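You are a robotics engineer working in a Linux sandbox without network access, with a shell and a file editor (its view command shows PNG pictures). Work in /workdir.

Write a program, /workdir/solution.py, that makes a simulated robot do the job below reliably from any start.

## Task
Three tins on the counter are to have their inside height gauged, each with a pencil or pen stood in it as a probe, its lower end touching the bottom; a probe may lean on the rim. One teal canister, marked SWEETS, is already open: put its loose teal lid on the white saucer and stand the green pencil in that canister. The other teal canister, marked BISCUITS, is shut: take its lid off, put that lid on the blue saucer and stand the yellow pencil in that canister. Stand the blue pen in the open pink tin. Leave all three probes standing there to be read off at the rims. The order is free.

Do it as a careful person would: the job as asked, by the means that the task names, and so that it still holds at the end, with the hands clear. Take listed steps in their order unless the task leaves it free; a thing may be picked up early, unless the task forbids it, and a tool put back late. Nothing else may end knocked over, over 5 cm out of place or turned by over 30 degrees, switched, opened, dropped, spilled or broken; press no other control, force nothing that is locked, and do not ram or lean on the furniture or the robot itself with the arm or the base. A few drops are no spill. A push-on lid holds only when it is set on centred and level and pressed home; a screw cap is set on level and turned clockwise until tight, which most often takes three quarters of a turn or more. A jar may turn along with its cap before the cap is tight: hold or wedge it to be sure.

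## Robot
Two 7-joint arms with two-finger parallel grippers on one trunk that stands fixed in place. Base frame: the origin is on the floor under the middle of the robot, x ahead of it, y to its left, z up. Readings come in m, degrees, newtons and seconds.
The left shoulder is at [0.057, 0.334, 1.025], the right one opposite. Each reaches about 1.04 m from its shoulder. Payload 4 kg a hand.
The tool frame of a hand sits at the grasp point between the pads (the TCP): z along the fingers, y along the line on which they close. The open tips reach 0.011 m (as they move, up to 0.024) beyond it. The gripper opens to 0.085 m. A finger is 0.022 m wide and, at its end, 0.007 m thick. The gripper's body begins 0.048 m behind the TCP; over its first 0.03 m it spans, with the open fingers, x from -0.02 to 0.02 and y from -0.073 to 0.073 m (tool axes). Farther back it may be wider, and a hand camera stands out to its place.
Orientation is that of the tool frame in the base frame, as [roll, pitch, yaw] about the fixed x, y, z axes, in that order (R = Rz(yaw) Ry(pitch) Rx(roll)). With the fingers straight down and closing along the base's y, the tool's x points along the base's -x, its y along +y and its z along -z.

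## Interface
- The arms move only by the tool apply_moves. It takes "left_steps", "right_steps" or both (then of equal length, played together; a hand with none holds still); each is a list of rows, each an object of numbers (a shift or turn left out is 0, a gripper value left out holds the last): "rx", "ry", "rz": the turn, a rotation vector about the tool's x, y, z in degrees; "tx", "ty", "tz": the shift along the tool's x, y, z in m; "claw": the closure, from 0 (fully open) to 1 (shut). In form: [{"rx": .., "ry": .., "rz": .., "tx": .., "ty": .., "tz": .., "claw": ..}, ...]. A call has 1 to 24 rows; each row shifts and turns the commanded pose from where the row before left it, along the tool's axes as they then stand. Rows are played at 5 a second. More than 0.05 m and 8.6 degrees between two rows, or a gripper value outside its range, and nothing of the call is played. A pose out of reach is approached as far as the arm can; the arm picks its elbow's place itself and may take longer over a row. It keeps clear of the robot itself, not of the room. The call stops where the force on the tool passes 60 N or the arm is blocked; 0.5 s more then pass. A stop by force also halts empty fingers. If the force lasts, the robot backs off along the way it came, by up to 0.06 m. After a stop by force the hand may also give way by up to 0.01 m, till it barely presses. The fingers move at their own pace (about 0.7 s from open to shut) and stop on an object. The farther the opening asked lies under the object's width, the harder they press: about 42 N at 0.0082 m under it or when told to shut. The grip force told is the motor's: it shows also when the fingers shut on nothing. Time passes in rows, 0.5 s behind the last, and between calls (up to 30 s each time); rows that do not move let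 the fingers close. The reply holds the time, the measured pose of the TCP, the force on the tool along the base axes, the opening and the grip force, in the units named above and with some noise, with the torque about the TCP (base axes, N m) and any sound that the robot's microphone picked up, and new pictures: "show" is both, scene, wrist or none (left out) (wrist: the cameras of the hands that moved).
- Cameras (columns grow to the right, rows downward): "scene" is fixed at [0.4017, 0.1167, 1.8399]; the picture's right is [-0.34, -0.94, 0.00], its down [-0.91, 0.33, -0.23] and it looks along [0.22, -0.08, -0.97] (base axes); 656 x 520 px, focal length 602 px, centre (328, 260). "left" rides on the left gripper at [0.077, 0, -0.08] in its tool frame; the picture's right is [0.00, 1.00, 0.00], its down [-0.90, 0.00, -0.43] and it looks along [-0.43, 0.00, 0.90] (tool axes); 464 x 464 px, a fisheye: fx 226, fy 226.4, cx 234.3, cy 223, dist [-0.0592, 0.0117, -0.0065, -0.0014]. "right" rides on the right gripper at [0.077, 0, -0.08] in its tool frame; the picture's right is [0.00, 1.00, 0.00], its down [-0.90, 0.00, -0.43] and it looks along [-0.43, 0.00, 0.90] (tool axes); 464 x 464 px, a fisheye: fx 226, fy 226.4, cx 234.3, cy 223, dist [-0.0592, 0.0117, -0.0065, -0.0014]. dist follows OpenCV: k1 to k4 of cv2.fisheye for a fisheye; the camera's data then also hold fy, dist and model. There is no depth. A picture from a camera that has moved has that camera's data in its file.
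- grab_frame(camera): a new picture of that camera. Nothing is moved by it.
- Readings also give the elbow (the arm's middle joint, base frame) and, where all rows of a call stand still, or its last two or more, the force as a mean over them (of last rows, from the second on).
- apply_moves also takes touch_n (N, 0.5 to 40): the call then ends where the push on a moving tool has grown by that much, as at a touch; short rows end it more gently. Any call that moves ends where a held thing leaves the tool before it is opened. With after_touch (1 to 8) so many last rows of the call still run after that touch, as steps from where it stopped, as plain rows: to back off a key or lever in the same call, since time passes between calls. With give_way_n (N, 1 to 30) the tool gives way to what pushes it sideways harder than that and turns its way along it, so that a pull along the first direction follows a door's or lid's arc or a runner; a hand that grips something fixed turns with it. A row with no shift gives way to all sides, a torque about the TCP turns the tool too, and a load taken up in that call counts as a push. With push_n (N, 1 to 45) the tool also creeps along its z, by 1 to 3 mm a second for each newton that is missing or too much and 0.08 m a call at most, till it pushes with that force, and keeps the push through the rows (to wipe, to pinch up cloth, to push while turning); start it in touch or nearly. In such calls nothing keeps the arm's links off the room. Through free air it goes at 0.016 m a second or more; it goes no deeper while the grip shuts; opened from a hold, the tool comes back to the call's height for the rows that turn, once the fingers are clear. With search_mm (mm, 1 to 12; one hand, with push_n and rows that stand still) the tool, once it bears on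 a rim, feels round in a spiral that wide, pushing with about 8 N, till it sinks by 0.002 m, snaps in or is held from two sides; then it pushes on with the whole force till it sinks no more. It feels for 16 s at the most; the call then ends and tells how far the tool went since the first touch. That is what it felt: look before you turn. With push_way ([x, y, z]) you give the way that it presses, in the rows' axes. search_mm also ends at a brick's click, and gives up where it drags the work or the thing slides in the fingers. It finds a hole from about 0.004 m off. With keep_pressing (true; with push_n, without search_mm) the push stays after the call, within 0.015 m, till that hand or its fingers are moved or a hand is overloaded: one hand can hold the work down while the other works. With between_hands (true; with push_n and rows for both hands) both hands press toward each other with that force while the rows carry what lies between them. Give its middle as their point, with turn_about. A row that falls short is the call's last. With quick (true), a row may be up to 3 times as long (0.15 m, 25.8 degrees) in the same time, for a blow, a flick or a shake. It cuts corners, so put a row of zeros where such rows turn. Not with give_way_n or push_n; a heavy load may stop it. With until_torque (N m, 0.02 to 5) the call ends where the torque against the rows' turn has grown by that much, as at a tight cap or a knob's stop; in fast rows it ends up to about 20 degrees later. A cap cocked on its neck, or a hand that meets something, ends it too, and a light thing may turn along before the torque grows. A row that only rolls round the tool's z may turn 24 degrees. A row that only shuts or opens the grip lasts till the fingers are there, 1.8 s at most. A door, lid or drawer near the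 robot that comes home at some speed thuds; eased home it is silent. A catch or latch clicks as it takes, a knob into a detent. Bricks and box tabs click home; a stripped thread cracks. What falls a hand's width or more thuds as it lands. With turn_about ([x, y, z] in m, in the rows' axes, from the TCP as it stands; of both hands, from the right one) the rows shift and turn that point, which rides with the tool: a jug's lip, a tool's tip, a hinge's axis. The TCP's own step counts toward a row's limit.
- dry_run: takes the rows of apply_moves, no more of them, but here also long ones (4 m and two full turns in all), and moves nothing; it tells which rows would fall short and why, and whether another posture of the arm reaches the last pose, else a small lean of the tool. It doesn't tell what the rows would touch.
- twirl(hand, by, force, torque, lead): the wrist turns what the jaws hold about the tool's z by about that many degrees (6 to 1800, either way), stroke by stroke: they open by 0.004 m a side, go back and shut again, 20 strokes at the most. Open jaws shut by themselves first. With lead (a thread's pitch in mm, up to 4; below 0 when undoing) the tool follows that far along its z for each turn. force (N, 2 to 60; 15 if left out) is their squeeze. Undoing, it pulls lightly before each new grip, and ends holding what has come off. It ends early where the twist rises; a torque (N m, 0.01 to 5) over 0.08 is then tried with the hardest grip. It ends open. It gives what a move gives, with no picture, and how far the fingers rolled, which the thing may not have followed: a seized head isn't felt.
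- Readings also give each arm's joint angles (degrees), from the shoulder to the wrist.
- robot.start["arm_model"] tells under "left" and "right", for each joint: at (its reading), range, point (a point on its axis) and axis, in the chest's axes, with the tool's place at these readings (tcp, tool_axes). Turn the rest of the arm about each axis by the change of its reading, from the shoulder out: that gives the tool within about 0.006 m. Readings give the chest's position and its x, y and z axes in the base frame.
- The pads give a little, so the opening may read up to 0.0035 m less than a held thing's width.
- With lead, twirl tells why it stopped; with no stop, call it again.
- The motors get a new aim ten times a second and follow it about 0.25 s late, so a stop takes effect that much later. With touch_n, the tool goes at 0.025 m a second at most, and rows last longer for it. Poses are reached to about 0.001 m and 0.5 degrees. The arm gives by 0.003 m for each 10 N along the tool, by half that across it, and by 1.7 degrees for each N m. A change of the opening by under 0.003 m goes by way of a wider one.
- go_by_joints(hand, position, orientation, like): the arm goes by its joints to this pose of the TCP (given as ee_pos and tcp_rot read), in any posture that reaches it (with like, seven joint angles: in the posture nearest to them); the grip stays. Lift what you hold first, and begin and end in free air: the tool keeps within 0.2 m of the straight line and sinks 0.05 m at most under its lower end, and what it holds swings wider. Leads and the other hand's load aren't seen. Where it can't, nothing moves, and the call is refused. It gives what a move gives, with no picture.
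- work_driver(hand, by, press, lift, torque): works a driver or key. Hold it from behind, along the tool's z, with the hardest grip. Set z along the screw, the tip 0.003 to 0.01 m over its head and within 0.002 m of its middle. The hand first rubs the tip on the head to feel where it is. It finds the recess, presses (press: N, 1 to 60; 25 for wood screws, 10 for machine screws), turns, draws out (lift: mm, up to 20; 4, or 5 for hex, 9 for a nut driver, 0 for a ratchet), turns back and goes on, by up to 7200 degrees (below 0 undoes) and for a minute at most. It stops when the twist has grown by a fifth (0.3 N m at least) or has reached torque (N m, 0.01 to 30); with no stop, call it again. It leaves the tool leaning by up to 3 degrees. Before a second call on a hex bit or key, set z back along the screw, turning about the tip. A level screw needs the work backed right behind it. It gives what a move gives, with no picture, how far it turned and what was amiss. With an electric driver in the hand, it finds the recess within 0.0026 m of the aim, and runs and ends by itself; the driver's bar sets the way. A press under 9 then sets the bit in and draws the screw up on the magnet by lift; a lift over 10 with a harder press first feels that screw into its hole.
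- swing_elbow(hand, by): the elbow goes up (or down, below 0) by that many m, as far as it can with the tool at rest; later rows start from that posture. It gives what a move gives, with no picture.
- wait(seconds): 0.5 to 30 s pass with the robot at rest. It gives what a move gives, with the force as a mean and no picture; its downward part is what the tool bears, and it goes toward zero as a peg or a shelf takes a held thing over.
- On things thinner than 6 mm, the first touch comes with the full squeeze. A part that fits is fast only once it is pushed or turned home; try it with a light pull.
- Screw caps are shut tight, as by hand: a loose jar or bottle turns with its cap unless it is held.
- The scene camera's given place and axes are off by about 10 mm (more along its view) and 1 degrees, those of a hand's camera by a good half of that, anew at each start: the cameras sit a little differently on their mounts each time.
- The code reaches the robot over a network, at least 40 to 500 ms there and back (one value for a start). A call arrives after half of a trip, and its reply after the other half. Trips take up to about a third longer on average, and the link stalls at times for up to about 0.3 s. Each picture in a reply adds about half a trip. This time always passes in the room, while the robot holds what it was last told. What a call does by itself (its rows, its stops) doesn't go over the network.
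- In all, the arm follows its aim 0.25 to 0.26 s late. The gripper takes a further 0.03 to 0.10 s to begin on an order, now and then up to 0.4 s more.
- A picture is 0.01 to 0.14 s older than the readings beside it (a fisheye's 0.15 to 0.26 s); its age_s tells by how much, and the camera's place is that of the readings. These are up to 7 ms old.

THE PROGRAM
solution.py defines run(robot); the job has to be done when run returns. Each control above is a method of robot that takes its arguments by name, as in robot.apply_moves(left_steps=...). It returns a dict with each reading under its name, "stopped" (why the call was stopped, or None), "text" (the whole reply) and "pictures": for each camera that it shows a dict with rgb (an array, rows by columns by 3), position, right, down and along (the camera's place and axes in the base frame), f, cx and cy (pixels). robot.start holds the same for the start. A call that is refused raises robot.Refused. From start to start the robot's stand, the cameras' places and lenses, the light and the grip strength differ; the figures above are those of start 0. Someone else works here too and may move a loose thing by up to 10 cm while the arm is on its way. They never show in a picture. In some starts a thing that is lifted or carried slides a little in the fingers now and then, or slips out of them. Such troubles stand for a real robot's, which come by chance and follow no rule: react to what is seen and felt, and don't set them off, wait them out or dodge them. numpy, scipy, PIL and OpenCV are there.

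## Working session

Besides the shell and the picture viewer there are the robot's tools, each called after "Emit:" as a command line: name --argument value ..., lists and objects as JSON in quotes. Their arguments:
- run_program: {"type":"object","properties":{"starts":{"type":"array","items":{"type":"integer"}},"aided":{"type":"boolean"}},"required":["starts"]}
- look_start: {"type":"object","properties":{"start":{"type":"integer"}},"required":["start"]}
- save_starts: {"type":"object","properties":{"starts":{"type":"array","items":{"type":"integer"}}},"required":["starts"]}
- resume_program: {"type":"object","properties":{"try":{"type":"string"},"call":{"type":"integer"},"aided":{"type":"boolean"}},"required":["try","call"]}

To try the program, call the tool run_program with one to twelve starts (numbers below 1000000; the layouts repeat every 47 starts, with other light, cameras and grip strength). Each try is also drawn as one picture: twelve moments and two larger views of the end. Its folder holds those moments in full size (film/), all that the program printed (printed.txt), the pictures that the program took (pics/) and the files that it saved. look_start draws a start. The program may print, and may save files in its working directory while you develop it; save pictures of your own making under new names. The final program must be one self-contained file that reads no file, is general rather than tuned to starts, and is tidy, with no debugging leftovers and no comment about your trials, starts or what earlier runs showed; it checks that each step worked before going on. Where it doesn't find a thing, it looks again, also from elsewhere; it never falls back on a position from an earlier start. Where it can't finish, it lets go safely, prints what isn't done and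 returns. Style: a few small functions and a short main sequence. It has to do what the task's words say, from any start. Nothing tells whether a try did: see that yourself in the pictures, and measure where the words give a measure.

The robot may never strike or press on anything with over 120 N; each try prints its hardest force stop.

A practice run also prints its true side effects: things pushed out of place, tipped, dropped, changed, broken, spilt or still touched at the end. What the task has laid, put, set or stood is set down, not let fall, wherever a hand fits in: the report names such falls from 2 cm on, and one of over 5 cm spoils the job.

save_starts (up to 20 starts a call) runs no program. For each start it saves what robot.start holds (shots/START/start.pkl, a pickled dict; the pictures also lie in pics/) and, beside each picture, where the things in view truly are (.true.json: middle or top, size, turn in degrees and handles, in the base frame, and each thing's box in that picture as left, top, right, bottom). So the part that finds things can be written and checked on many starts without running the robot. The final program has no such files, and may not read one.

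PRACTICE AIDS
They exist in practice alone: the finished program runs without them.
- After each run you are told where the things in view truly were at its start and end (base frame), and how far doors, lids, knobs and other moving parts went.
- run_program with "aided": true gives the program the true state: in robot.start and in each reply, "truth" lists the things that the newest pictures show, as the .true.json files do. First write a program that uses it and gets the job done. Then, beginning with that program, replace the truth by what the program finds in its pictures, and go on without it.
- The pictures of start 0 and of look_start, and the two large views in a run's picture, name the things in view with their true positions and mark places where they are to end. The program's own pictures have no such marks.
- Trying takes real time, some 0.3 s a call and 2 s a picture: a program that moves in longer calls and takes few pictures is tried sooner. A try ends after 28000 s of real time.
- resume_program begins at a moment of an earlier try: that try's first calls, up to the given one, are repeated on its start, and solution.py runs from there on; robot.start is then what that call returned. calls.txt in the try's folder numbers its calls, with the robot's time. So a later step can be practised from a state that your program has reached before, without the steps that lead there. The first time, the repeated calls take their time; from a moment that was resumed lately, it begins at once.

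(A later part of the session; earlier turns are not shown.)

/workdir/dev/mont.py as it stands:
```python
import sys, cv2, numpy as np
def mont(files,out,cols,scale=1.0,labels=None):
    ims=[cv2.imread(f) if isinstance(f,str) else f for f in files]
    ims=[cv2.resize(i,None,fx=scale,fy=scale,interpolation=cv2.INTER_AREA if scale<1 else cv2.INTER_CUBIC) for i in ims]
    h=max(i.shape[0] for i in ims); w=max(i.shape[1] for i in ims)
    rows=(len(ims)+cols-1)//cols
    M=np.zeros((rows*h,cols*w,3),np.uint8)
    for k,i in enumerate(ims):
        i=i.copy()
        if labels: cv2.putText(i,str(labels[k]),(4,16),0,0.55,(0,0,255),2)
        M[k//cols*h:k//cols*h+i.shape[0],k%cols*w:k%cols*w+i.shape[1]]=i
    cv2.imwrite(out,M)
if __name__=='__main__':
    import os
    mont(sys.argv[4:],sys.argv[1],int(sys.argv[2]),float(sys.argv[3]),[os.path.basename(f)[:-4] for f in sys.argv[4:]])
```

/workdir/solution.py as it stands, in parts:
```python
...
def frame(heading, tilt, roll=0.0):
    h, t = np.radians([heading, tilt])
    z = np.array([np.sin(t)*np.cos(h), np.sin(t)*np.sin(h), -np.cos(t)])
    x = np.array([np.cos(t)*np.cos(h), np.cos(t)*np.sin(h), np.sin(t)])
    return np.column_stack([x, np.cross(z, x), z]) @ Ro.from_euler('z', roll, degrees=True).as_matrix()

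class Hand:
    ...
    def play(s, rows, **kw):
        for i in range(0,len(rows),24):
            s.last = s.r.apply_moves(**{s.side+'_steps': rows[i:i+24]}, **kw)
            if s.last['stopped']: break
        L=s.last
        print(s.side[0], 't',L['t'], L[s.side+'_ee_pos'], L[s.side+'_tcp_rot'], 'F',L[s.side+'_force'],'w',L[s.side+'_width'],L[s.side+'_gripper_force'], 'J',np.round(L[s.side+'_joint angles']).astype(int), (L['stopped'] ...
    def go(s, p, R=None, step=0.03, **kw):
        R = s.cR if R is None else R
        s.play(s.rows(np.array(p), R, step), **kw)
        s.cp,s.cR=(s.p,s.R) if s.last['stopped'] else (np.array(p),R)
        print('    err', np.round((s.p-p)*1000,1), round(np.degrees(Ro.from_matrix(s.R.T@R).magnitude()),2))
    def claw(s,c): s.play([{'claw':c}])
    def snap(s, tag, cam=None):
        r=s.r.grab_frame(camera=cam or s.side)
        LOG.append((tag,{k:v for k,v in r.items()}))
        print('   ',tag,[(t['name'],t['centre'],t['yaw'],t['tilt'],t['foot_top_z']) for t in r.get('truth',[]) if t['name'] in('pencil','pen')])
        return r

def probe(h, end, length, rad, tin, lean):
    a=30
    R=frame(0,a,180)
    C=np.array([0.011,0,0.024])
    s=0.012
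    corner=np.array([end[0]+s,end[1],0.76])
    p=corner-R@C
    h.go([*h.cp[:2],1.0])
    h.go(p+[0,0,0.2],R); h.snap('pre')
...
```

```bash
cd /workdir; python3 - <<'E'
import re
for l in open('runs/004_start0/printed.txt'):
    l=l.rstrip()
    if l.startswith('    err'): print(l[3:],end='\n'); continue
    l=l.replace("('pencil', ","(").replace("('pen', ","(P")
    if l.startswith('    '): l=l[:150]; print(l)
    else: print(l[:175],end='')
E
```

```text
r t 53.0 [0.6315, -0.3722, 1.0019] [-179.8, -30.1, 10.4] F [0.3, 0.4, -0.3] w 0.0515 0.1 J [-32  24 -31  97   7  33  12]  [] err [ 0.5 -0.4  1.9] 0.0
r t 58.2 [0.5436, -0.079, 0.9869] [-179.9, 29.9, -179.9] F [-0.2, 0.5, -0.2] w 0.0515 0.1 J [  2  30 -52 100  59  54 100]  [] err [0.1 1.  0.6] 0.14
    pre [([0.62, 0.11, 0.764], 0.0, 0, [0.76, 0.768]), ([0.62, -0.08, 0.764], 0.0, 0, [0.76, 0.768]), (P[0.61, 0.02, 0.765], 0.0, 0, [0.76, 0.77])]
r t 59.5 [0.5435, -0.0797, 0.9866] [180.0, 30.0, -179.9] F [-0.2, 0.4, 0.0] w 0.0294 0.0 J [  2  30 -52 100  59  53 100]  []r t 61.1 [0.5426, -0.0773, 0.8466] [-179.9, 30.0, -179.9] F [-0.8, 0.8, 0.9] w 0.0294 0.0 J [ 11  41 -40 110  83  42  73]  [] err [-0.9  2.7  0.3] 0.1
    near [([0.62, 0.11, 0.764], 0.0, 0, [0.76, 0.768]), ([0.62, -0.08, 0.764], 0.0, 0, [0.76, 0.768]), (P[0.61, 0.02, 0.765], 0.0, 0, [0.76, 0.77])]
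r t 62.2 [0.5451, -0.0794, 0.7946] [-179.9, 30.0, -179.9] F [0.1, 0.6, -0.9] w 0.0294 0.0 J [ 13  47 -36 112  95  42  62]  [] err [1.6 0.6 0.3] 0.1
r t 65.2 [0.5436, -0.0796, 0.7859] [180.0, 29.9, -179.9] F [-0.1, -1.0, 0.5] w 0.0294 0.1 J [ 13  48 -36 112  97  42  60] stopped in row 12 (right hand): the force on the tool err [0.1 0.4 7.6] 0.14
r t 66.0 [0.5439, -0.0794, 0.7868] [-180.0, 30.0, -179.9] F [-0.6, -0.7, 0.1] w 0.0294 0.0 J [ 13  48 -36 112  96  42  60]  [] err [ 0.3  0.2 -0.1] 0.1
    at [([0.62, 0.11, 0.764], 0.0, 0, [0.76, 0.768]), ([0.62, -0.08, 0.764], 0.0, 0, [0.76, 0.768]), (P[0.61, 0.02, 0.765], 0.0, 0, [0.76, 0.77])]
r t 67.3 [0.544, -0.0795, 0.7881] [-180.0, 30.0, -179.9] F [0.1, -0.1, -0.9] w 0.0074 41.8 J [ 13  48 -36 112  96  42  61]  []tip [-0.12824612 -0.0005      0.10187121]r t 69.1 [0.5459, -0.0806, 0.8164] [-180.0, 30.0, -179.9] F [0.2, -0.1, 0.1] w 0.0074 41.8 J [ 12  45 -37 111  90  41  67]  [] err [ 2.3 -1.  -0.5] 0.1
    lift [([0.62, 0.11, 0.764], 0.0, 0, [0.76, 0.768]), ([0.622, -0.081, 0.792], 0.0, 0, [0.788, 0.796]), (P[0.61, 0.02, 0.765], 0.0, 0, [0.76, 0.77])
r t 71.4 [0.574, -0.0808, 1.0362] [180.0, 29.9, -179.9] F [0.7, 0.3, -0.8] w 0.0074 42.3 J [  0  30 -54  90  54  60 110]  [] err [ 0.4 -1.2 -0.7] 0.0
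    high [([0.62, 0.11, 0.764], 0.0, 0, [0.76, 0.768]), ([0.65, -0.081, 1.012], 0.0, 0, [1.008, 1.016]), (P[0.61, 0.02, 0.765], 0.0, 0, [0.76, 0.77])]
r t 76.7 [0.6381, -0.1297, 1.101] [-179.8, -52.3, 15.8] F [-0.6, 0.0, -1.2] w 0.0074 41.5 J [ 10  13 -14 105  37  13 -39]  [] err [-0.8  1.1  1. ] 0.39
    flipped [([0.62, 0.11, 0.764], 0.0, 0, [0.76, 0.768]), ([0.651, -0.126, 1.022], -167.0, 82, [0.937, 1.108]), (P[0.61, 0.02, 0.765], 0.0, 0, [0.76,
r t 78.3 [0.7601, -0.1322, 1.1052] [-180.0, -52.2, 15.9] F [-0.4, 0.4, 0.6] w 0.0074 41.7 J [  0  29 -25  83  35  21 -28]  [] err [ 1.2 -1.4  1.4] 0.35
    over [([0.62, 0.11, 0.764], 0.0, 0, [0.76, 0.768]), ([0.773, -0.128, 1.026], -167.0, 82, [0.941, 1.112]), (P[0.61, 0.02, 0.765], 0.0, 0, [0.76, 0.
    over [([0.62, 0.11, 0.764], 0.0, 0, [0.76, 0.768]), ([0.773, -0.128, 1.026], -167.0, 82, [0.941, 1.112]), (P[0.61, 0.02, 0.765], 0.0, 0, [0.76, 0.
r t 81.4 [0.759, -0.1315, 0.942] [179.9, -52.3, 16.0] F [0.0, 0.0, -0.8] w 0.0074 41.3 J [ 23  38  11  97  35 -10 -39]  [] err [ 0.1 -0.7  2.2] 0.4
    in [([0.62, 0.11, 0.764], 0.0, 0, [0.76, 0.768]), ([0.772, -0.127, 0.863], -166.0, 82, [0.777, 0.949]), (P[0.61, 0.02, 0.765], 0.0, 0, [0.76, 0.77
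r t 82.9 [0.7757, -0.1276, 0.9373] [-179.9, -45.9, 15.6] F [-0.1, 0.2, -0.1] w 0.0074 41.7 J [ 10  41  -9  87  40   8 -36]  [] err [ 0.4 -1.5  2.3] 0.52
r t 86.0 [0.7751, -0.1258, 0.9276] [-179.9, -46.0, 15.7] F [0.3, 0.3, 0.4] w 0.0074 41.6 J [ 12  42  -7  88  40   6 -37] stopped in row 13 (right hand): the force on the tool  err [-0.2  0.3 12.6] 0.42
    down [([0.62, 0.11, 0.764], 0.0, 0, [0.76, 0.768]), ([0.78, -0.124, 0.848], -165.0, 76, [0.763, 0.932]), (P[0.61, 0.02, 0.765], 0.0, 0, [0.76, 0.7
foot [ 0.7596984  -0.12942513  0.76458249]r t 87.1 [0.7762, -0.1261, 0.9275] [-179.9, -45.9, 15.6] F [-0.2, -0.2, -0.8] w 0.0185 0.2 J [ 11  42  -7  87  40   6 -37]  []    open [([0.62, 0.11, 0.764], 0.0, 0, [0.76, 0.768]), ([0.782, -0.125, 0.847], -169.0, 74, [0.763, 0.931]), (P[0.61, 0.02, 0.765], 0.0, 0, [0.76, 0.
r t 88.8 [0.7555, -0.1326, 0.9684] [-179.9, -46.1, 15.7] F [0.3, -0.8, -0.6] w 0.0185 0.1 J [  8  36 -12  90  39  10 -35]  [] err [ 1.1 -0.8 -0. ] 0.1
r t 90.0 [0.7553, -0.1328, 1.039] [-179.9, -46.0, 15.7] F [0.2, 0.0, -0.4] w 0.0185 0.0 J [  2  33 -23  84  34  22 -27]  [] err [ 0.9 -1.   0.6] 0.0
    after [([0.62, 0.11, 0.764], 0.0, 0, [0.76, 0.768]), ([0.782, -0.125, 0.847], -169.0, 74, [0.763, 0.931]), (P[0.61, 0.02, 0.765], 0.0, 0, [0.76, 0
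r t 92.6 [0.5497, -0.3008, 1.05] [179.9, -30.3, 0.4] F [0.1, 1.2, 0.2] w 0.0185 0.0 J [-24   8 -32 106  13  37 -15]  [] err [-0.3 -0.8  0. ] 0.47
    after [([0.62, 0.11, 0.764], 0.0, 0, [0.76, 0.768]), ([0.782, -0.125, 0.847], -169.0, 74, [0.763, 0.931]), (P[0.61, 0.02, 0.765], 0.0, 0, [0.76, 0
l t 93.7 [0.6204, 0.3923, 0.9997] [180.0, -29.8, -10.8] F [0.2, -0.2, 0.1] w 0.0516 0.1 J [-41  25 -40  98  12  34  10]  [] err [ 0.9  0.8 -0.3] 0.1
l t 98.9 [0.5446, 0.1111, 0.9866] [-179.7, 29.9, -179.6] F [1.0, 0.2, -0.6] w 0.0516 0.1 J [ -8  31 -61 103  63  54  99]  [] err [1.1 1.1 0.3] 0.37
    pre [([0.62, 0.11, 0.764], 0.0, 0, [0.76, 0.768]), ([0.782, -0.125, 0.847], -169.0, 74, [0.763, 0.931]), (P[0.61, 0.02, 0.765], 0.0, 0, [0.76, 0.7
l t 100.0 [0.5445, 0.1113, 0.9865] [-179.8, 29.9, -179.8] F [-0.8, 0.7, 0.7] w 0.0294 0.0 J [ -8  31 -61 103  63  55  99]  []l t 101.7 [0.544, 0.1066, 0.8442] [-179.8, 29.9, -179.8] F [0.1, -1.2, -0.1] w 0.0297 0.0 J [  2  43 -47 113  89  46  72]  [] err [ 0.5 -3.4 -2.1] 0.22
    near [([0.62, 0.11, 0.764], 0.0, 0, [0.76, 0.768]), ([0.782, -0.125, 0.847], -169.0, 74, [0.763, 0.931]), (P[0.61, 0.02, 0.765], 0.0, 0, [0.76, 0.
l t 103.0 [0.5436, 0.1077, 0.7942] [-179.8, 29.9, -179.8] F [-0.2, -0.4, 0.5] w 0.0292 0.0 J [  5  49 -43 115  99  45  62]  [] err [ 0.1 -2.3 -0.1] 0.22
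l t 106.2 [0.544, 0.1093, 0.7859] [-179.9, 29.9, -179.8] F [0.5, -0.2, 0.6] w 0.0296 0.1 J [  5  50 -42 115 101  45  60] stopped in row 13 (left hand): the force on the tool c err [ 0.5 -0.7  7.6] 0.2
l t 107.0 [0.5424, 0.109, 0.786] [-179.8, 29.9, -179.8] F [-0.1, 0.8, 0.2] w 0.0296 0.1 J [  6  50 -42 116 101  45  60]  [] err [-1.6 -0.3 -0.9] 0.1
    at [([0.62, 0.11, 0.764], 0.0, 0, [0.76, 0.768]), ([0.782, -0.125, 0.847], -169.0, 74, [0.763, 0.931]), (P[0.61, 0.02, 0.765], 0.0, 0, [0.76, 0.77
l t 108.2 [0.5432, 0.1087, 0.7866] [-179.8, 29.9, -179.8] F [0.1, 0.1, 1.9] w 0.0075 41.6 J [  5  50 -42 115 101  45  60]  []tip [-0.12968894  0.0013      0.10097217]l t 110.0 [0.5445, 0.1084, 0.8173] [-179.8, 29.9, -179.8] F [0.6, 0.5, -0.4] w 0.0075 42.1 J [  4  46 -44 114  94  44  66]  [] err [ 0.5 -0.9  0.4] 0.1
    lift [([0.621, 0.109, 0.794], 0.0, 1, [0.791, 0.798]), ([0.782, -0.125, 0.847], -169.0, 74, [0.763, 0.931]), (P[0.61, 0.02, 0.765], 0.0, 0, [0.76,
l t 112.5 [0.5733, 0.1076, 1.0258] [-179.8, 30.0, -179.8] F [0.0, -0.9, 0.0] w 0.0001 30.5 J [ -8  30 -60  94  58  58 109] stopped in row 8 (left hand): the held thing left th err [ -0.7  -1.7 -11.1] 0.14
    high [([0.266, 0.138, 0.004], 149.0, 0, [0.0, 0.008]), ([0.782, -0.125, 0.847], -169.0, 74, [0.763, 0.931]), (P[0.61, 0.02, 0.765], 0.0, 0, [0.76,
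l t 118.0 [0.6724, 0.1912, 1.0996] [179.9, -51.9, -11.0] F [0.6, 0.1, 1.0] w 0.0001 29.1 J [ -3  16 -21 102  37  14 -36]  [] err [ 0.9  1.  -0.4] 0.15
    flipped [([0.266, 0.138, 0.004], 149.0, 0, [0.0, 0.008]), ([0.782, -0.125, 0.847], -169.0, 74, [0.763, 0.931]), (P[0.61, 0.02, 0.765], 0.0, 0, [0.
l t 119.7 [0.7921, 0.193, 1.1047] [-179.9, -51.7, -11.2] F [0.6, -0.1, 0.3] w 0.0001 30.5 J [ -6  32 -28  78  37  24 -27]  [] err [0.6 2.8 0.3] 0.31
    over [([0.266, 0.138, 0.004], 149.0, 0, [0.0, 0.008]), ([0.782, -0.125, 0.847], -169.0, 74, [0.763, 0.931]), (P[0.61, 0.02, 0.765], 0.0, 0, [0.76,
    over [([0.266, 0.138, 0.004], 149.0, 0, [0.0, 0.008]), ([0.782, -0.125, 0.847], -169.0, 74, [0.763, 0.931]), (P[0.61, 0.02, 0.765], 0.0, 0, [0.76,
l t 123.0 [0.7905, 0.1916, 0.9418] [-179.9, -51.9, -11.3] F [0.2, -1.0, 0.1] w 0.0001 29.5 J [ 15  40   7  93  39  -6 -41]  [] err [-1.   1.4  1.4] 0.13
    in [([0.266, 0.138, 0.004], 149.0, 0, [0.0, 0.008]), ([0.782, -0.125, 0.847], -169.0, 74, [0.763, 0.931]), (P[0.61, 0.02, 0.765], 0.0, 0, [0.76, 0
l t 124.6 [0.8085, 0.1882, 0.9347] [180.0, -46.0, -11.1] F [-0.2, 1.2, 0.0] w 0.0001 29.6 J [  3  44 -13  83  43  10 -37]  [] err [ 0.1  1.3 -0.7] 0.07
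l t 129.4 [0.8095, 0.1874, 0.9136] [180.0, -46.0, -11.2] F [1.1, 0.1, -0.6] w 0.0001 29.8 J [  5  45  -9  84  43   7 -38]  [] err [ 1.1  0.5 -1.8] 0.03
    down [([0.266, 0.138, 0.004], 149.0, 0, [0.0, 0.008]), ([0.782, -0.125, 0.847], -169.0, 74, [0.763, 0.931]), (P[0.61, 0.02, 0.765], 0.0, 0, [0.76,
foot [0.79212374 0.18951535 0.75016842]l t 130.7 [0.8095, 0.1874, 0.9136] [180.0, -46.0, -11.2] F [-0.1, -1.2, 0.2] w 0.0188 0.1 J [  5  45  -9  84  43   7 -38]  []    open [([0.266, 0.138, 0.004], 149.0, 0, [0.0, 0.008]), ([0.782, -0.125, 0.847], -169.0, 74, [0.763, 0.931]), (P[0.61, 0.02, 0.765], 0.0, 0, [0.76,
l t 132.6 [0.7873, 0.1922, 0.9552] [180.0, -46.0, -11.1] F [0.3, -0.9, 0.6] w 0.0188 0.1 J [  1  40 -16  87  46  11 -40]  [] err [ 0.1  1.1 -1.1] 0.07
l t 133.8 [0.7894, 0.1949, 1.0266] [-179.9, -46.0, -11.2] F [-0.2, -0.4, 0.3] w 0.0188 0.0 J [ -6  37 -27  80  41  23 -30]  [] err [2.2 3.8 0.3] 0.08
    after [([0.266, 0.138, 0.004], 149.0, 0, [0.0, 0.008]), ([0.782, -0.125, 0.847], -169.0, 74, [0.763, 0.931]), (P[0.61, 0.02, 0.765], 0.0, 0, [0.76
l t 136.4 [0.5502, 0.3015, 1.0487] [-180.0, -29.8, -0.1] F [0.6, -0.3, -0.4] w 0.0188 0.0 J [-28   9 -37 106  15  38 -17]  [] err [ 0.2  1.5 -1.3] 0.22
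    after [([0.266, 0.138, 0.004], 149.0, 0, [0.0, 0.008]), ([0.782, -0.125, 0.847], -169.0, 74, [0.763, 0.931]), (P[0.61, 0.02, 0.765], 0.0, 0, [0.76
l t 137.5 [0.5515, 0.3011, 0.9995] [179.9, -29.7, -0.1] F [0.2, 0.2, -0.1] w 0.0188 0.1 J [-25  13 -36 112  24  30 -26]  [] err [ 1.5  1.1 -0.5] 0.35
l t 143.0 [0.5496, 0.0216, 0.9845] [179.9, 29.9, -180.0] F [-1.0, 0.3, 0.3] w 0.0188 0.0 J [  7  38 -59  92  67  65  94]  [] err [ 1.1  1.6 -1.8] 0.14
    pre [([0.266, 0.138, 0.004], 149.0, 0, [0.0, 0.008]), ([0.782, -0.125, 0.847], -169.0, 74, [0.763, 0.931]), (P[0.61, 0.02, 0.765], 0.0, 0, [0.76, 
l t 144.1 [0.5494, 0.0213, 0.9846] [179.9, 29.9, 179.9] F [-0.1, 0.2, 0.5] w 0.0301 0.0 J [  7  38 -59  92  67  65  94]  []l t 145.8 [0.549, 0.0219, 0.8447] [179.8, 29.9, 179.8] F [0.9, -0.6, 0.1] w 0.0301 0.0 J [ 13  49 -49 102  84  54  74]  [] err [ 0.5  1.9 -1.6] 0.22
    near [([0.266, 0.138, 0.004], 149.0, 0, [0.0, 0.008]), ([0.782, -0.125, 0.847], -169.0, 74, [0.763, 0.931]), (P[0.61, 0.02, 0.765], 0.0, 0, [0.76,
l t 146.9 [0.5489, 0.0218, 0.7905] [179.8, 29.9, 179.9] F [0.1, -0.6, -0.7] w 0.0301 0.1 J [ 15  54 -45 104  92  52  66]  [] err [ 0.4  1.8 -3.8] 0.2
l t 149.5 [0.5479, 0.0213, 0.786] [179.9, 29.9, 179.9] F [-0.2, -0.2, 0.5] w 0.0301 0.1 J [ 15  55 -45 104  93  52  65] stopped in row 10 (left hand): the force on the tool ch err [-0.6  1.3  7.7] 0.14
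l t 150.3 [0.5484, 0.0224, 0.7867] [179.9, 29.9, 179.9] F [0.6, -0.2, -0.1] w 0.0301 0.1 J [ 15  55 -45 104  93  52  65]  [] err [ 0.5  1.1 -0.3] 0.0
    at [([0.266, 0.138, 0.004], 149.0, 0, [0.0, 0.008]), ([0.782, -0.125, 0.847], -169.0, 74, [0.763, 0.931]), (P[0.61, 0.02, 0.765], 0.0, 0, [0.76, 0
l t 151.6 [0.5484, 0.0221, 0.7881] [179.9, 29.9, 179.9] F [-0.4, 0.6, -0.9] w 0.0116 41.9 J [ 15  55 -45 104  93  52  66]  []tip [-0.10328497 -0.0021      0.08630519]l t 153.4 [0.5487, 0.0215, 0.818] [179.9, 29.9, 179.9] F [0.3, -0.8, -0.3] w 0.0116 41.5 J [ 14  51 -47 103  88  53  70]  [] err [0.8 0.2 1. ] 0.0
    lift [([0.266, 0.138, 0.004], 149.0, 0, [0.0, 0.008]), ([0.782, -0.125, 0.847], -169.0, 74, [0.763, 0.931]), (P[0.611, 0.024, 0.795], 3.0, 2, [0.7
l t 155.7 [0.5777, 0.0233, 1.0391] [179.9, 29.8, 179.9] F [0.5, -0.3, -0.4] w 0.0116 41.7 J [  6  38 -61  82  62  70 104]  [] err [-0.2  2.   2.1] 0.1
    high [([0.266, 0.138, 0.004], 149.0, 0, [0.0, 0.008]), ([0.782, -0.125, 0.847], -169.0, 74, [0.763, 0.931]), (P[0.64, 0.026, 1.016], 3.0, 2, [1.01
l t 158.4 [0.6173, 0.0238, 1.063] [-143.1, 9.4, -113.7] F [-0.6, -0.1, 0.0] w 0.0 33.7 J [  4  32 -52  86  60  52  43] stopped in row 11 (left hand): the held thing left the t err [-57.8  -5.9 -37. ] 98.66
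    flipped [([0.266, 0.138, 0.004], 149.0, 0, [0.0, 0.008]), ([0.782, -0.125, 0.847], -169.0, 74, [0.763, 0.931]), (P[0.654, 0.059, 0.765], 51.0, 179
l t 161.9 [0.7969, 0.03, 1.0738] [179.7, -51.8, -22.2] F [-1.0, 0.6, 0.3] w 0.0 33.7 J [  5  41 -34  70  50  27 -34]  [] err [ 1.8  0.3 -0.7] 0.33
    over [([0.266, 0.138, 0.004], 149.0, 0, [0.0, 0.008]), ([0.782, -0.125, 0.847], -169.0, 74, [0.763, 0.931]), (P[0.654, 0.059, 0.765], 51.0, 179, [
    over [([0.266, 0.138, 0.004], 149.0, 0, [0.0, 0.008]), ([0.782, -0.125, 0.847], -169.0, 74, [0.763, 0.931]), (P[0.654, 0.059, 0.765], 51.0, 179, [
l t 165.1 [0.7947, 0.0295, 0.9099] [-180.0, -51.9, -22.4] F [0.5, -0.2, -0.2] w 0.0 33.8 J [ 26  48   6  83  54  -5 -57]  [] err [-0.4 -0.2 -0.6] 0.18
    in [([0.266, 0.138, 0.004], 149.0, 0, [0.0, 0.008]), ([0.782, -0.125, 0.847], -169.0, 74, [0.763, 0.931]), (P[0.654, 0.059, 0.765], 51.0, 179, [0.
l t 166.4 [0.8075, 0.0237, 0.9069] [-179.9, -45.8, -22.4] F [-0.7, 0.9, 0.2] w 0.0 33.3 J [ 11  53 -22  72  57  17 -44]  [] err [-0.6 -0.7  0.7] 0.23
l t 171.1 [0.8091, 0.0237, 0.8845] [-179.9, -45.8, -22.3] F [-1.4, 0.1, -0.7] w 0.0 33.8 J [ 12  54 -20  73  60  14 -48]  [] err [ 1.  -0.7 -1.7] 0.21
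    down [([0.266, 0.138, 0.004], 149.0, 0, [0.0, 0.008]), ([0.782, -0.125, 0.847], -169.0, 74, [0.763, 0.931]), (P[0.654, 0.059, 0.765], 51.0, 179, [
foot [0.80057582 0.02962858 0.75028759]l t 172.2 [0.8091, 0.0236, 0.8848] [-179.9, -45.8, -22.4] F [0.4, 0.1, 0.8] w 0.0187 0.0 J [ 12  54 -20  73  60  14 -48]  []    open [([0.266, 0.138, 0.004], 149.0, 0, [0.0, 0.008]), ([0.782, -0.125, 0.847], -169.0, 74, [0.763, 0.931]), (P[0.654, 0.059, 0.765], 51.0, 179, [
l t 173.9 [0.7888, 0.0332, 0.9262] [-179.9, -45.8, -22.4] F [-0.6, 0.0, 0.2] w 0.0187 0.1 J [ 10  49 -23  77  57  17 -46]  [] err [ 0.6  0.6 -0.9] 0.23
l t 175.2 [0.789, 0.0323, 0.9964] [-179.9, -45.8, -22.3] F [-0.6, 0.0, 0.9] w 0.0187 0.0 J [  5  46 -34  72  52  28 -37]  [] err [ 0.8 -0.3 -0.7] 0.21
    after [([0.266, 0.138, 0.004], 149.0, 0, [0.0, 0.008]), ([0.782, -0.125, 0.847], -169.0, 74, [0.763, 0.931]), (P[0.654, 0.059, 0.765], 51.0, 179, 
l t 178.7 [0.5526, 0.2977, 1.0482] [-180.0, -30.0, -0.1] F [-0.4, -0.3, -0.4] w 0.0187 0.1 J [-35  11 -47 106  21  38 -23]  [] err [ 2.6 -2.3 -1.8] 0.1
    after [([0.266, 0.138, 0.004], 149.0, 0, [0.0, 0.008]), ([0.782, -0.125, 0.847], -169.0, 74, [0.763, 0.931]), (P[0.654, 0.059, 0.765], 51.0, 179, 
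```

```bash
cd /workdir; python3 - <<'E'
import sys,pickle; sys.path.insert(0,'dev')
from mont import mont
L=pickle.load(open('runs/004_start0/log.pkl','rb'))
ims=[(t,list(r['pictures'].values())[0]['rgb'][...,::-1]) for t,r in L if t in('near','at','lift','flipped','over','down','open','after') and 'scene' not in r['pictures']]
ims=ims[:12]
mont([i for t,i in ims],'dev/w.png',4,1.0,[t for t,i in ims])
E
```

```text
(no output)
```

View /workdir/dev/w.png

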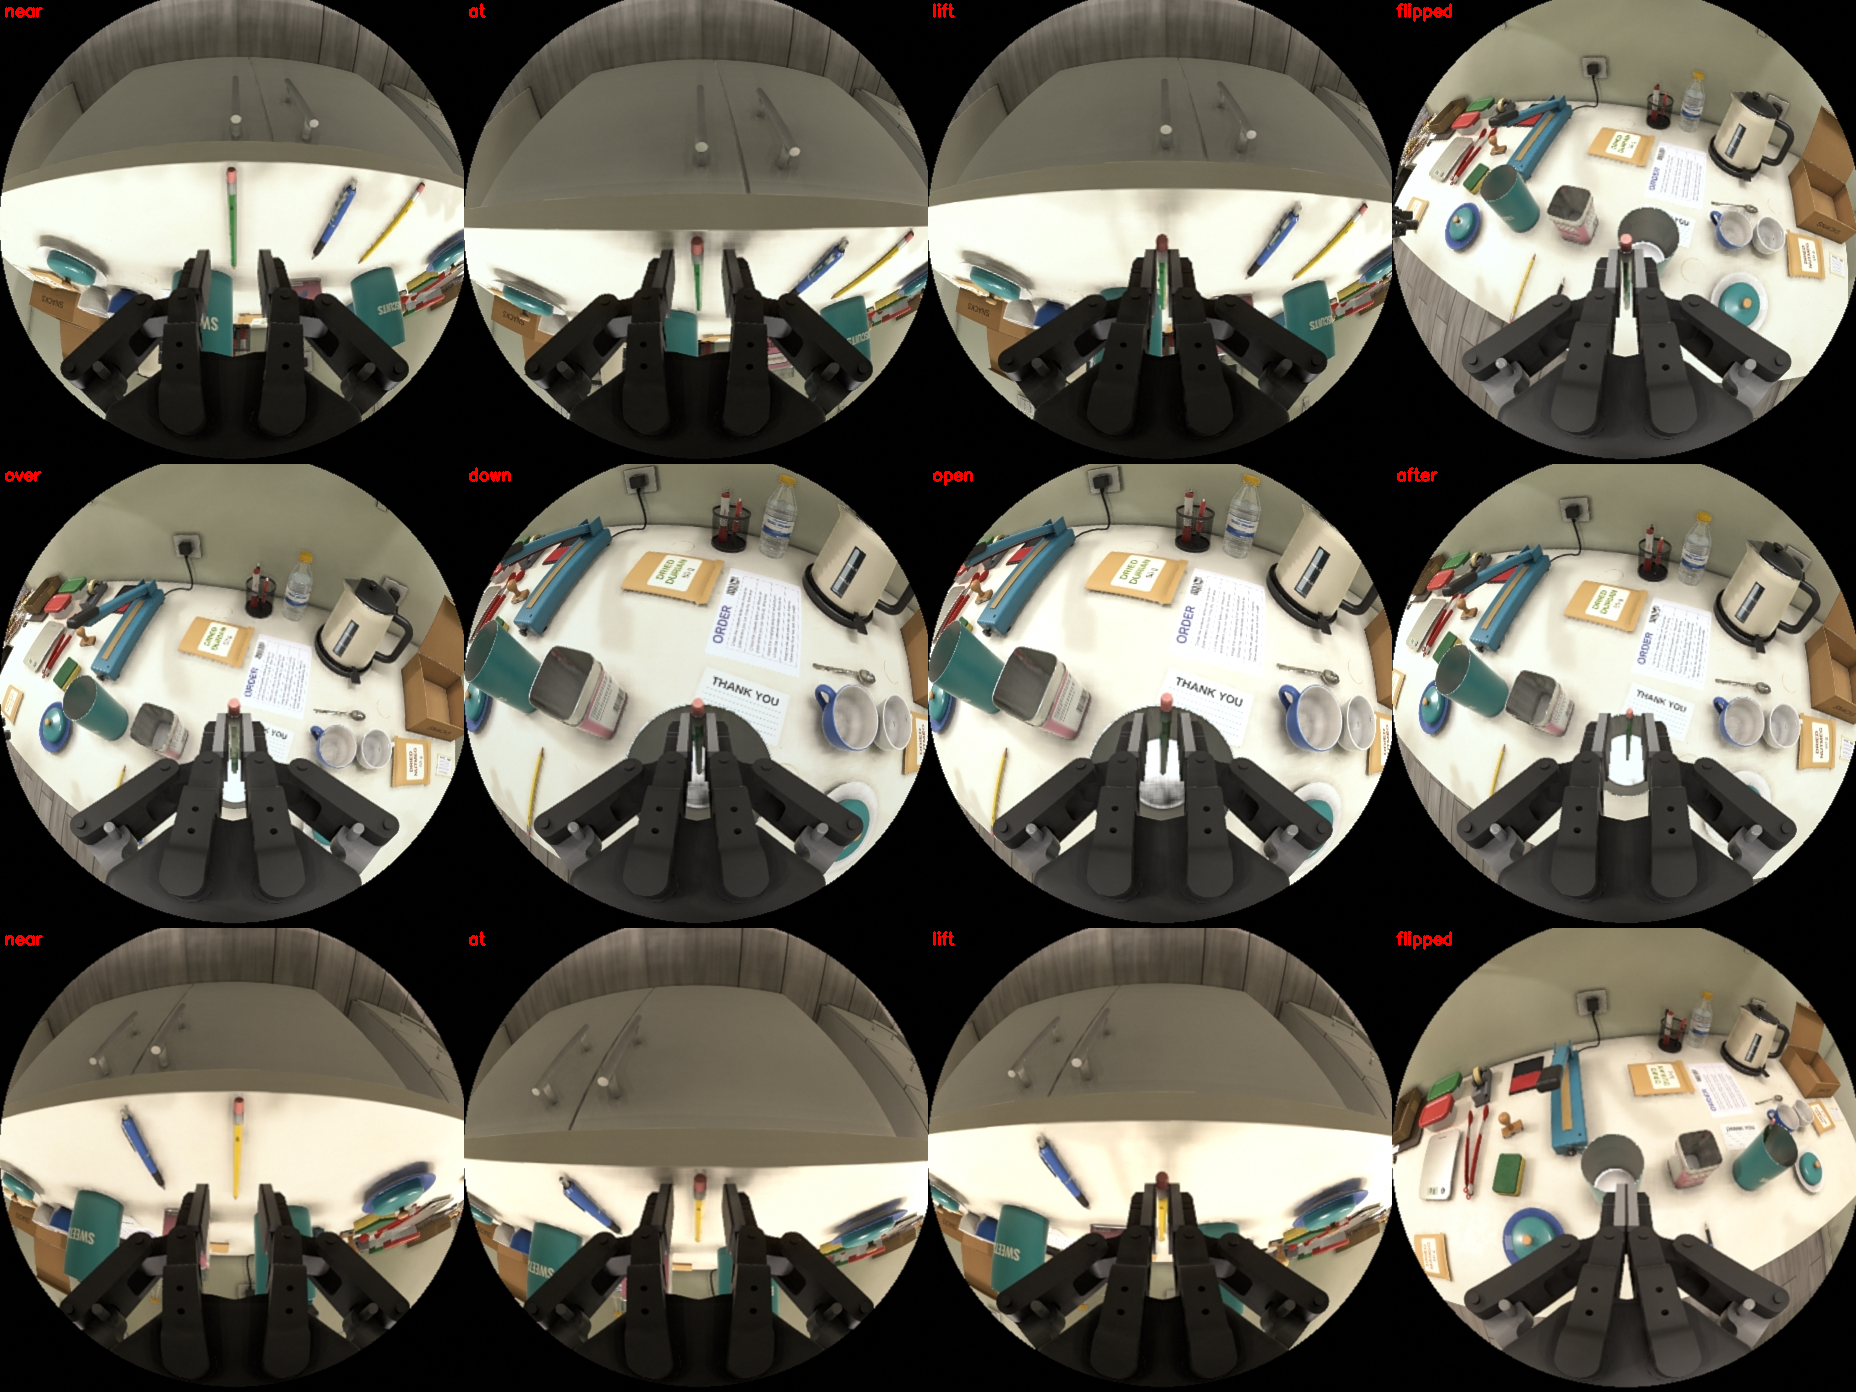

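```bash
cd /workdir; python3 - <<'E'
s=open('solution.py').read()
head=s[:s.index('def probe(')]
head=head.replace("        print(s.side[0], 't'","        if 0: print(s.side[0], 't'").replace("        print('    err'","        if 0: print('    err'").replace("        print('   ',tag","        if 0: print('   ',tag")
open('dev/head.py','w').write(head)
open('solution.py','w').write(head+'''
def things(r): return [t for t in r['truth'] if t['name'] in('pencil','pen')]
def state(h,tag,last):
    r=h.r.grab_frame(camera='scene')
    t=min(things(r),key=lambda t:np.linalg.norm(np.array(t['centre'])-(h.p+h.R@last)))
    c=h.R.T@(np.array(t['centre'])-h.p)
    w=h.last[h.side+'_width']
    print(f" {tag}@{h.last['t']:.0f}:{np.round((c-last)*1000).astype(int)} w{w*1000:.1f}",end='')
    return w>0.003
def trial(h,t,a,s):
    L=t['size'][0]; c=np.array(t['centre'])
    R=frame(0,a,180); C=np.array([0.011,0,0.024])
    p=np.array([c[0]-L/2+s,c[1],0.76])-R@C
    h.go([*h.cp[:2],1.05]); h.go(p+[0,0,0.2],R); h.claw(0.7)
    h.go(p+[0,0,0.008]); h.go(p+[0,0,-0.008],step=0.001,touch_n=2.5); h.claw(1)
    c0=h.R.T@(c-h.p); print(h.side,t['name'],c[1],'a',a,end='')
    for tag,q,Q,st in [('a',p+[0,0,0.02],R,0.004),('b',p+[0.03,0,0.02],R,0.004),('c',p+[0.03,0,0.1],R,0.01),('d',p+[0.06,0,0.25],R,0.015),('e',p+[0.10,0,0.33],frame(0,50),0.015),('f',p+[0.06,0,0.25],R,0.015),('g',p+[0,0,0.02],R,0.015)]:
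        h.go(q,Q,step=st)
        if not state(h,tag,c0): print(' LOST',h.last['stopped'] and h.last['stopped'][:16],end=''); break
    else:
        h.go(p+[0,0,0.002],step=0.004)
    print()
    h.claw(0.7); h.go([*h.cp[:2],1.05]); h.go([0.45,h.sign*0.3,1.08],frame(0,0,180))

def run(robot):
    L,Rr=Hand(robot,'left'),Hand(robot,'right')
    T=sorted(things(robot.start),key=lambda t:t['centre'][1])
    trial(Rr,T[0],30,0.012); trial(L,T[2],30,0.012); trial(L,T[1],30,0.012)
''')
E
```

```text
(no output)
```

Emit:
run_program --starts '[0,1,2,3]' --aided true

```text
start 0: the program ran to its end; ended at 110 s after 67 calls; force stops 0; side effects: none; picture: runs/005_start0/film.png
truly, at the start (base frame, m): canister middle [0.79, 0.19, 0.835], turned -90.0 degrees; pencil middle [0.62, 0.11, 0.764], turned 0.0 degrees; pencil middle [0.62, -0.08, 0.764], turned 0.0 degrees; jar top [0.76, -0.13, 0.764], turned -90.0 degrees; pen middle [0.61, 0.02, 0.765], turned 0.0 degrees; lid middle [0.62, -0.23, 0.782], turned -90.0 degrees; saucer top [0.71, -0.36, 0.766], turned -90.0 degrees; lid middle [0.79, 0.19, 0.918], turned -90.0 degrees; saucer top [0.7, 0.38, 0.766], turned -90.0 degrees; saucer middle [0.7, 0.38, 0.77], turned -90.0 degrees
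truly, at the end (base frame, m): canister middle [0.79, 0.19, 0.835], turned -90.0 degrees; pencil middle [0.627, 0.109, 0.764], turned 2.0 degrees; jar top [0.79, 0.19, 0.764], turned -90.0 degrees; pencil middle [0.621, -0.08, 0.764], turned 0.0 degrees; jar top [0.76, -0.13, 0.764], turned -90.0 degrees; pen middle [0.61, 0.021, 0.765], turned 2.0 degrees; tea top [0.8, 0.03, 0.764], turned -90.0 degrees; lid middle [0.62, -0.23, 0.782], turned -90.0 degrees; saucer top [0.71, -0.36, 0.766], turned -90.0 degrees; lid middle [0.79, 0.19, 0.918], turned -90.0 degrees; saucer top [0.7, 0.38, 0.766], turned -90.0 degrees; saucer middle [0.7, 0.38, 0.77], turned -90.0 degrees; saucer middle [0.71, -0.36, 0.77], turned -90.0 degrees; canister middle [0.76, -0.13, 0.835], turned -90.0 degrees
truly, parts that move: right stock cupboard door turns from 0 (shut) to 108 (open) degrees: 0 at the start, 0 to 0 on the way, 0 at the end; sealer timer dial turns from 0 (shut) to 180 (open) degrees: 0 at the start, 0 to 0 on the way, 0 at the end; left stock cupboard door turns from 0 (shut) to 108 (open) degrees: 0 at the start, 0 to 0 on the way, 0 at the end
right pencil -0.08 a 30 a@12:[0 0 1] w7.4 b@14:[0 0 1] w7.4 c@17:[1 0 0] w7.4 d@20:[0 0 0] w7.4 e@26:[ 0  0 -1] w7.4 f@32:[0 0 0] w7.4 g@36:[1 0 0] w7.4
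left pencil 0.11 a 30 a@56:[ 0 -1  0] w8.0 b@58:[0 0 0] w8.0 c@60:[69  1 77] w0.2 LOST None
left pen 0.02 a 30 a@78:[0 2 1] w12.1 b@80:[-1  1  0] w12.1 c@83:[0 2 0] w12.1 d@86:[0 1 0] w12.1 e@92:[0 2 1] w12.1 f@98:[0 2 1] w12.1 g@102:[-1  2  0] w12.1

start 1: the program ran to its end; ended at 115 s after 63 calls; force stops 0; side effects: none; picture: runs/005_start1/film.png
truly, at the start (base frame, m): canister middle [0.74, 0.24, 0.835], turned -90.0 degrees; pencil middle [0.57, 0.16, 0.764], turned 0.0 degrees; pencil middle [0.57, -0.03, 0.764], turned 0.0 degrees; jar top [0.71, -0.08, 0.764], turned -90.0 degrees; pen middle [0.56, 0.07, 0.765], turned 0.0 degrees; tea top [0.75, 0.08, 0.764], turned -90.0 degrees; lid middle [0.57, -0.18, 0.782], turned -90.0 degrees; saucer top [0.66, -0.31, 0.766], turned -90.0 degrees; lid middle [0.74, 0.24, 0.918], turned -90.0 degrees; saucer top [0.65, 0.43, 0.766], turned -90.0 degrees; saucer middle [0.65, 0.43, 0.77], turned -90.0 degrees; canister middle [0.71, -0.08, 0.835], turned -90.0 degrees; sealer timer dial middle [0.831, 0.32, 0.788], turned to 0.0 degrees (shut 0.0, open 180.0); sponge middle [0.81, 0.48, 0.776]
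truly, at the end (base frame, m): canister middle [0.74, 0.24, 0.835], turned -90.0 degrees; pencil middle [0.569, 0.16, 0.764], turned 0.0 degrees; jar top [0.74, 0.24, 0.764], turned -90.0 degrees; pencil middle [0.639, -0.014, 0.764], turned 0.0 degrees; jar top [0.71, -0.08, 0.764], turned -90.0 degrees; pen middle [0.562, 0.067, 0.764], turned 3.0 degrees; tea top [0.75, 0.08, 0.764], turned -90.0 degrees; lid middle [0.57, -0.18, 0.782], turned -90.0 degrees; saucer top [0.66, -0.31, 0.766], turned -90.0 degrees; lid middle [0.74, 0.24, 0.918], turned -90.0 degrees; saucer top [0.65, 0.43, 0.766], turned -90.0 degrees; saucer middle [0.66, -0.31, 0.77], turned -90.0 degrees; saucer middle [0.65, 0.43, 0.77], turned -90.0 degrees; canister middle [0.71, -0.08, 0.835], turned -90.0 degrees
truly, parts that move: sealer timer dial turns from 0 (shut) to 180 (open) degrees: 0 at the start, 0 to 0 on the way, 0 at the end; left stock cupboard door turns from 0 (shut) to 108 (open) degrees: 0 at the start, 0 to 0 on the way, 0 at the end
right pencil -0.03 a 30 a@12:[-49  16  53] w0.0 LOST None
left pencil 0.16 a 30 a@34:[0 0 1] w7.6 b@37:[0 0 1] w7.6 c@40:[0 0 1] w7.6 d@43:[0 0 1] w7.6 e@50:[1 0 2] w7.6 f@56:[1 0 3] w7.6 g@61:[1 0 3] w7.6
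left pen 0.07 a 30 a@80:[0 3 0] w11.6 b@83:[-1  3  0] w11.6 c@86:[0 3 0] w11.6 d@89:[0 3 1] w11.6 e@96:[0 3 0] w11.6 f@103:[0 4 1] w11.6 g@107:[0 3 0] w11.6

start 2: the program ran to its end; ended at 129 s after 72 calls; force stops 0; side effects: pens pencil5 on the floor; picture: runs/005_start2/film.png
truly, at the start (base frame, m): canister middle [0.69, 0.19, 0.835], turned -90.0 degrees; pencil middle [0.52, 0.11, 0.764], turned 0.0 degrees; pencil middle [0.52, -0.08, 0.764], turned 0.0 degrees; pen middle [0.51, 0.02, 0.765], turned 0.0 degrees; lid middle [0.52, -0.23, 0.782], turned -90.0 degrees; saucer top [0.61, -0.36, 0.766], turned -90.0 degrees; lid middle [0.69, 0.19, 0.918], turned -90.0 degrees; saucer top [0.6, 0.38, 0.766], turned -90.0 degrees; canister middle [0.66, -0.13, 0.835], turned -90.0 degrees; tea tin middle [0.7, 0.03, 0.816], turned -90.0 degrees; saucer middle [0.61, -0.36, 0.77], turned -90.0 degrees
truly, at the end (base frame, m): canister middle [0.69, 0.19, 0.835], turned -90.0 degrees; pencil middle [0.521, 0.111, 0.764], turned 0.0 degrees; jar top [0.69, 0.19, 0.764], turned -90.0 degrees; pencil middle [0.209, -0.224, 0.004], turned -85.0 degrees; pen middle [0.511, 0.023, 0.765], turned 2.0 degrees; tea top [0.7, 0.03, 0.764], turned -90.0 degrees; lid middle [0.52, -0.23, 0.782], turned -90.0 degrees; saucer top [0.61, -0.36, 0.766], turned -90.0 degrees; lid middle [0.69, 0.19, 0.918], turned -90.0 degrees; saucer top [0.6, 0.38, 0.766], turned -90.0 degrees; saucer middle [0.6, 0.38, 0.77], turned -90.0 degrees; saucer middle [0.61, -0.36, 0.77], turned -90.0 degrees; canister middle [0.66, -0.13, 0.835], turned -90.0 degrees; teacup middle [0.77, -0.3, 0.791], turned 60.0 degrees; sealer timer dial middle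 [0.781, 0.27, 0.788], turned to 0.0 degrees (shut 0.0, open 180.0)
truly, parts that move: right stock cupboard door turns from 0 (shut) to 108 (open) degrees: 0 at the start, 0 to 0 on the way, 0 at the end; sealer timer dial turns from 0 (shut) to 180 (open) degrees: 0 at the start, 0 to 0 on the way, 0 at the end; left stock cupboard door turns from 0 (shut) to 108 (open) degrees: 0 at the start, 0 to 0 on the way, 0 at the end
right pencil -0.08 a 30 a@12:[0 0 0] w7.4 b@15:[0 1 0] w7.4 c@17:[-1  0  0] w7.4 d@20:[0 1 0] w7.4 e@27:[-214 -135  145] w0.0 LOST stopped in row 1
left pencil 0.11 a 30 a@48:[0 0 0] w7.8 b@50:[0 0 1] w7.8 c@53:[0 0 0] w7.8 d@56:[1 1 1] w7.8 e@63:[0 0 1] w7.8 f@69:[0 0 1] w7.8 g@74:[0 1 0] w7.8
left pen 0.02 a 30 a@96:[0 1 0] w11.8 b@98:[-1  2  0] w11.8 c@101:[0 1 0] w11.8 d@104:[0 2 0] w11.8 e@110:[0 2 1] w11.8 f@117:[0 2 0] w11.8 g@121:[0 3 1] w11.8

start 3: the program ran to its end; ended at 139 s after 78 calls; force stops 0; side effects: none; picture: runs/005_start3/film.png
truly, at the start (base frame, m): canister middle [0.74, 0.14, 0.835], turned -90.0 degrees; pencil middle [0.57, 0.06, 0.764], turned 0.0 degrees; jar top [0.74, 0.14, 0.764], turned -90.0 degrees; pencil middle [0.57, -0.13, 0.764], turned 0.0 degrees; jar top [0.71, -0.18, 0.764], turned -90.0 degrees; pen middle [0.56, -0.03, 0.765], turned 0.0 degrees; tea top [0.75, -0.02, 0.764], turned -90.0 degrees; lid middle [0.57, -0.28, 0.782], turned -90.0 degrees; saucer top [0.66, -0.41, 0.766], turned -90.0 degrees; lid middle [0.74, 0.14, 0.918], turned -90.0 degrees; saucer top [0.65, 0.33, 0.766], turned -90.0 degrees; canister middle [0.71, -0.18, 0.835], turned -90.0 degrees; saucer middle [0.66, -0.41, 0.77], turned -90.0 degrees; tea tin middle [0.75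, -0.02, 0.816], turned -90.0 degrees; thank-you card middle [0.81, -0.21, 0.761], turned -95.0 degrees; teacup middle [0.82, -0.35, 0.791], turned 60.0 degrees
truly, at the end (base frame, m): canister middle [0.74, 0.14, 0.835], turned -90.0 degrees; pencil middle [0.571, 0.061, 0.764], turned 1.0 degrees; jar top [0.74, 0.14, 0.764], turned -90.0 degrees; pencil middle [0.57, -0.129, 0.764], turned 0.0 degrees; jar top [0.71, -0.18, 0.764], turned -90.0 degrees; pen middle [0.559, -0.033, 0.764], turned 3.0 degrees; tea top [0.75, -0.02, 0.764], turned -90.0 degrees; lid middle [0.57, -0.28, 0.782], turned -90.0 degrees; saucer top [0.66, -0.41, 0.766], turned -90.0 degrees; lid middle [0.74, 0.14, 0.918], turned -90.0 degrees; saucer top [0.65, 0.33, 0.766], turned -90.0 degrees; saucer middle [0.65, 0.33, 0.77], turned -90.0 degrees; canister middle [0.71, -0.18, 0.835], turned -90.0 degrees; saucer middle [0.66, -0.41, 0.77], turned -90.0 degrees
truly, parts that move: sealer timer dial turns from 0 (shut) to 180 (open) degrees: 0 at the start, 0 to 0 on the way, 0 at the end
right pencil -0.13 a 30 a@12:[0 1 1] w7.6 b@15:[0 0 0] w7.6 c@17:[0 0 1] w7.6 d@20:[0 0 1] w7.6 e@27:[-1  0  0] w7.6 f@34:[0 0 0] w7.6 g@38:[0 0 1] w7.6
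left pencil 0.06 a 30 a@58:[0 0 0] w7.6 b@61:[1 0 0] w7.6 c@63:[0 0 0] w7.6 d@66:[0 0 0] w7.6 e@73:[ 0 -1  0] w7.6 f@80:[ 0 -1  0] w7.6 g@84:[ 0 -1  1] w7.6
left pen -0.03 a 30 a@105:[0 4 0] w11.9 b@107:[-1  5  0] w11.9 c@110:[0 4 0] w11.9 d@113:[0 4 0] w11.9 e@120:[0 4 0] w12.0 f@126:[0 5 0] w12.0 g@131:[-1  5  0] w12.0
```

```bash
cd /workdir; cat dev/head.py > solution.py; cat >> solution.py <<'E'
def things(r): return [t for t in r['truth'] if t['name'] in('pencil','pen')]
def state(h,tag,last):
    w=h.last[h.side+'_width']
    if tag in 'ag' or w<0.003:
        r=h.r.grab_frame(camera='scene')
        t=min(things(r),key=lambda t:np.linalg.norm(np.array(t['centre'])-(h.p+h.R@last)))
        c=h.R.T@(np.array(t['centre'])-h.p)
        print(f" {tag}@{h.last['t']:.0f}:{np.round((c-last)*1000).astype(int)} w{w*1000:.1f}",end='')
    return w>0.003
def trial(h,k,a,s):
    t=sorted(things(h.r.grab_frame(camera='scene')),key=lambda t:t['centre'][1])[k]
    if t['centre'][2]<0.7: return
    L=t['size'][0]; c=np.array(t['centre']); y=t['yaw']
    if abs(y)>60: return
    R=frame(y,a,180); C=np.array([0.011,0,0.024])
    d=np.array([np.cos(np.radians(y)),np.sin(np.radians(y)),0])
    p=np.array([c[0],c[1],0.76])+d*(s-L/2)-R@C
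    h.go([*h.cp[:2],1.05]); h.go(p+[0,0,0.2],R); h.claw(0.7)
    h.go(p+[0,0,0.008]); h.go(p+[0,0,-0.008],step=0.001,touch_n=2.5); h.claw(1)
    c0=h.R.T@(c-h.p); print(h.side,t['name'],c[1],'a',a,'s',s,end='')
    for tag,q,Q,st in [('a',p+[0,0,0.02],R,0.004),('b',p+[0.03,0,0.02],R,0.004),('c',p+[0.03,0,0.1],R,0.01),('d',p+[0.06,0,0.25],R,0.015),('e',p+[0.10,0,0.33],frame(0,70),0.015),('f',p+[0.06,0,0.25],R,0.015),('g',p+[0,0,0.02],R,0.015)]:
        h.go(q,Q,step=st)
        if not state(h,tag,c0): print(' LOST',h.last['stopped'] and h.last['stopped'][:16],end=''); break
    else:
        h.go(p+[0,0,0.002],step=0.004)
    print()
    h.claw(0.7); h.go([*h.cp[:2],1.05]); h.go([0.45,h.sign*0.3,1.08],frame(0,0,180))

def run(robot):
    L,Rr=Hand(robot,'left'),Hand(robot,'right')
    for a,s in ((0,0.02),(10,0.012),(15,0.012),(0,0.004)):
        trial(Rr,0,a,s); trial(L,2,a,s); trial(L,1,a,s)
E
```

```text
(no output)
```

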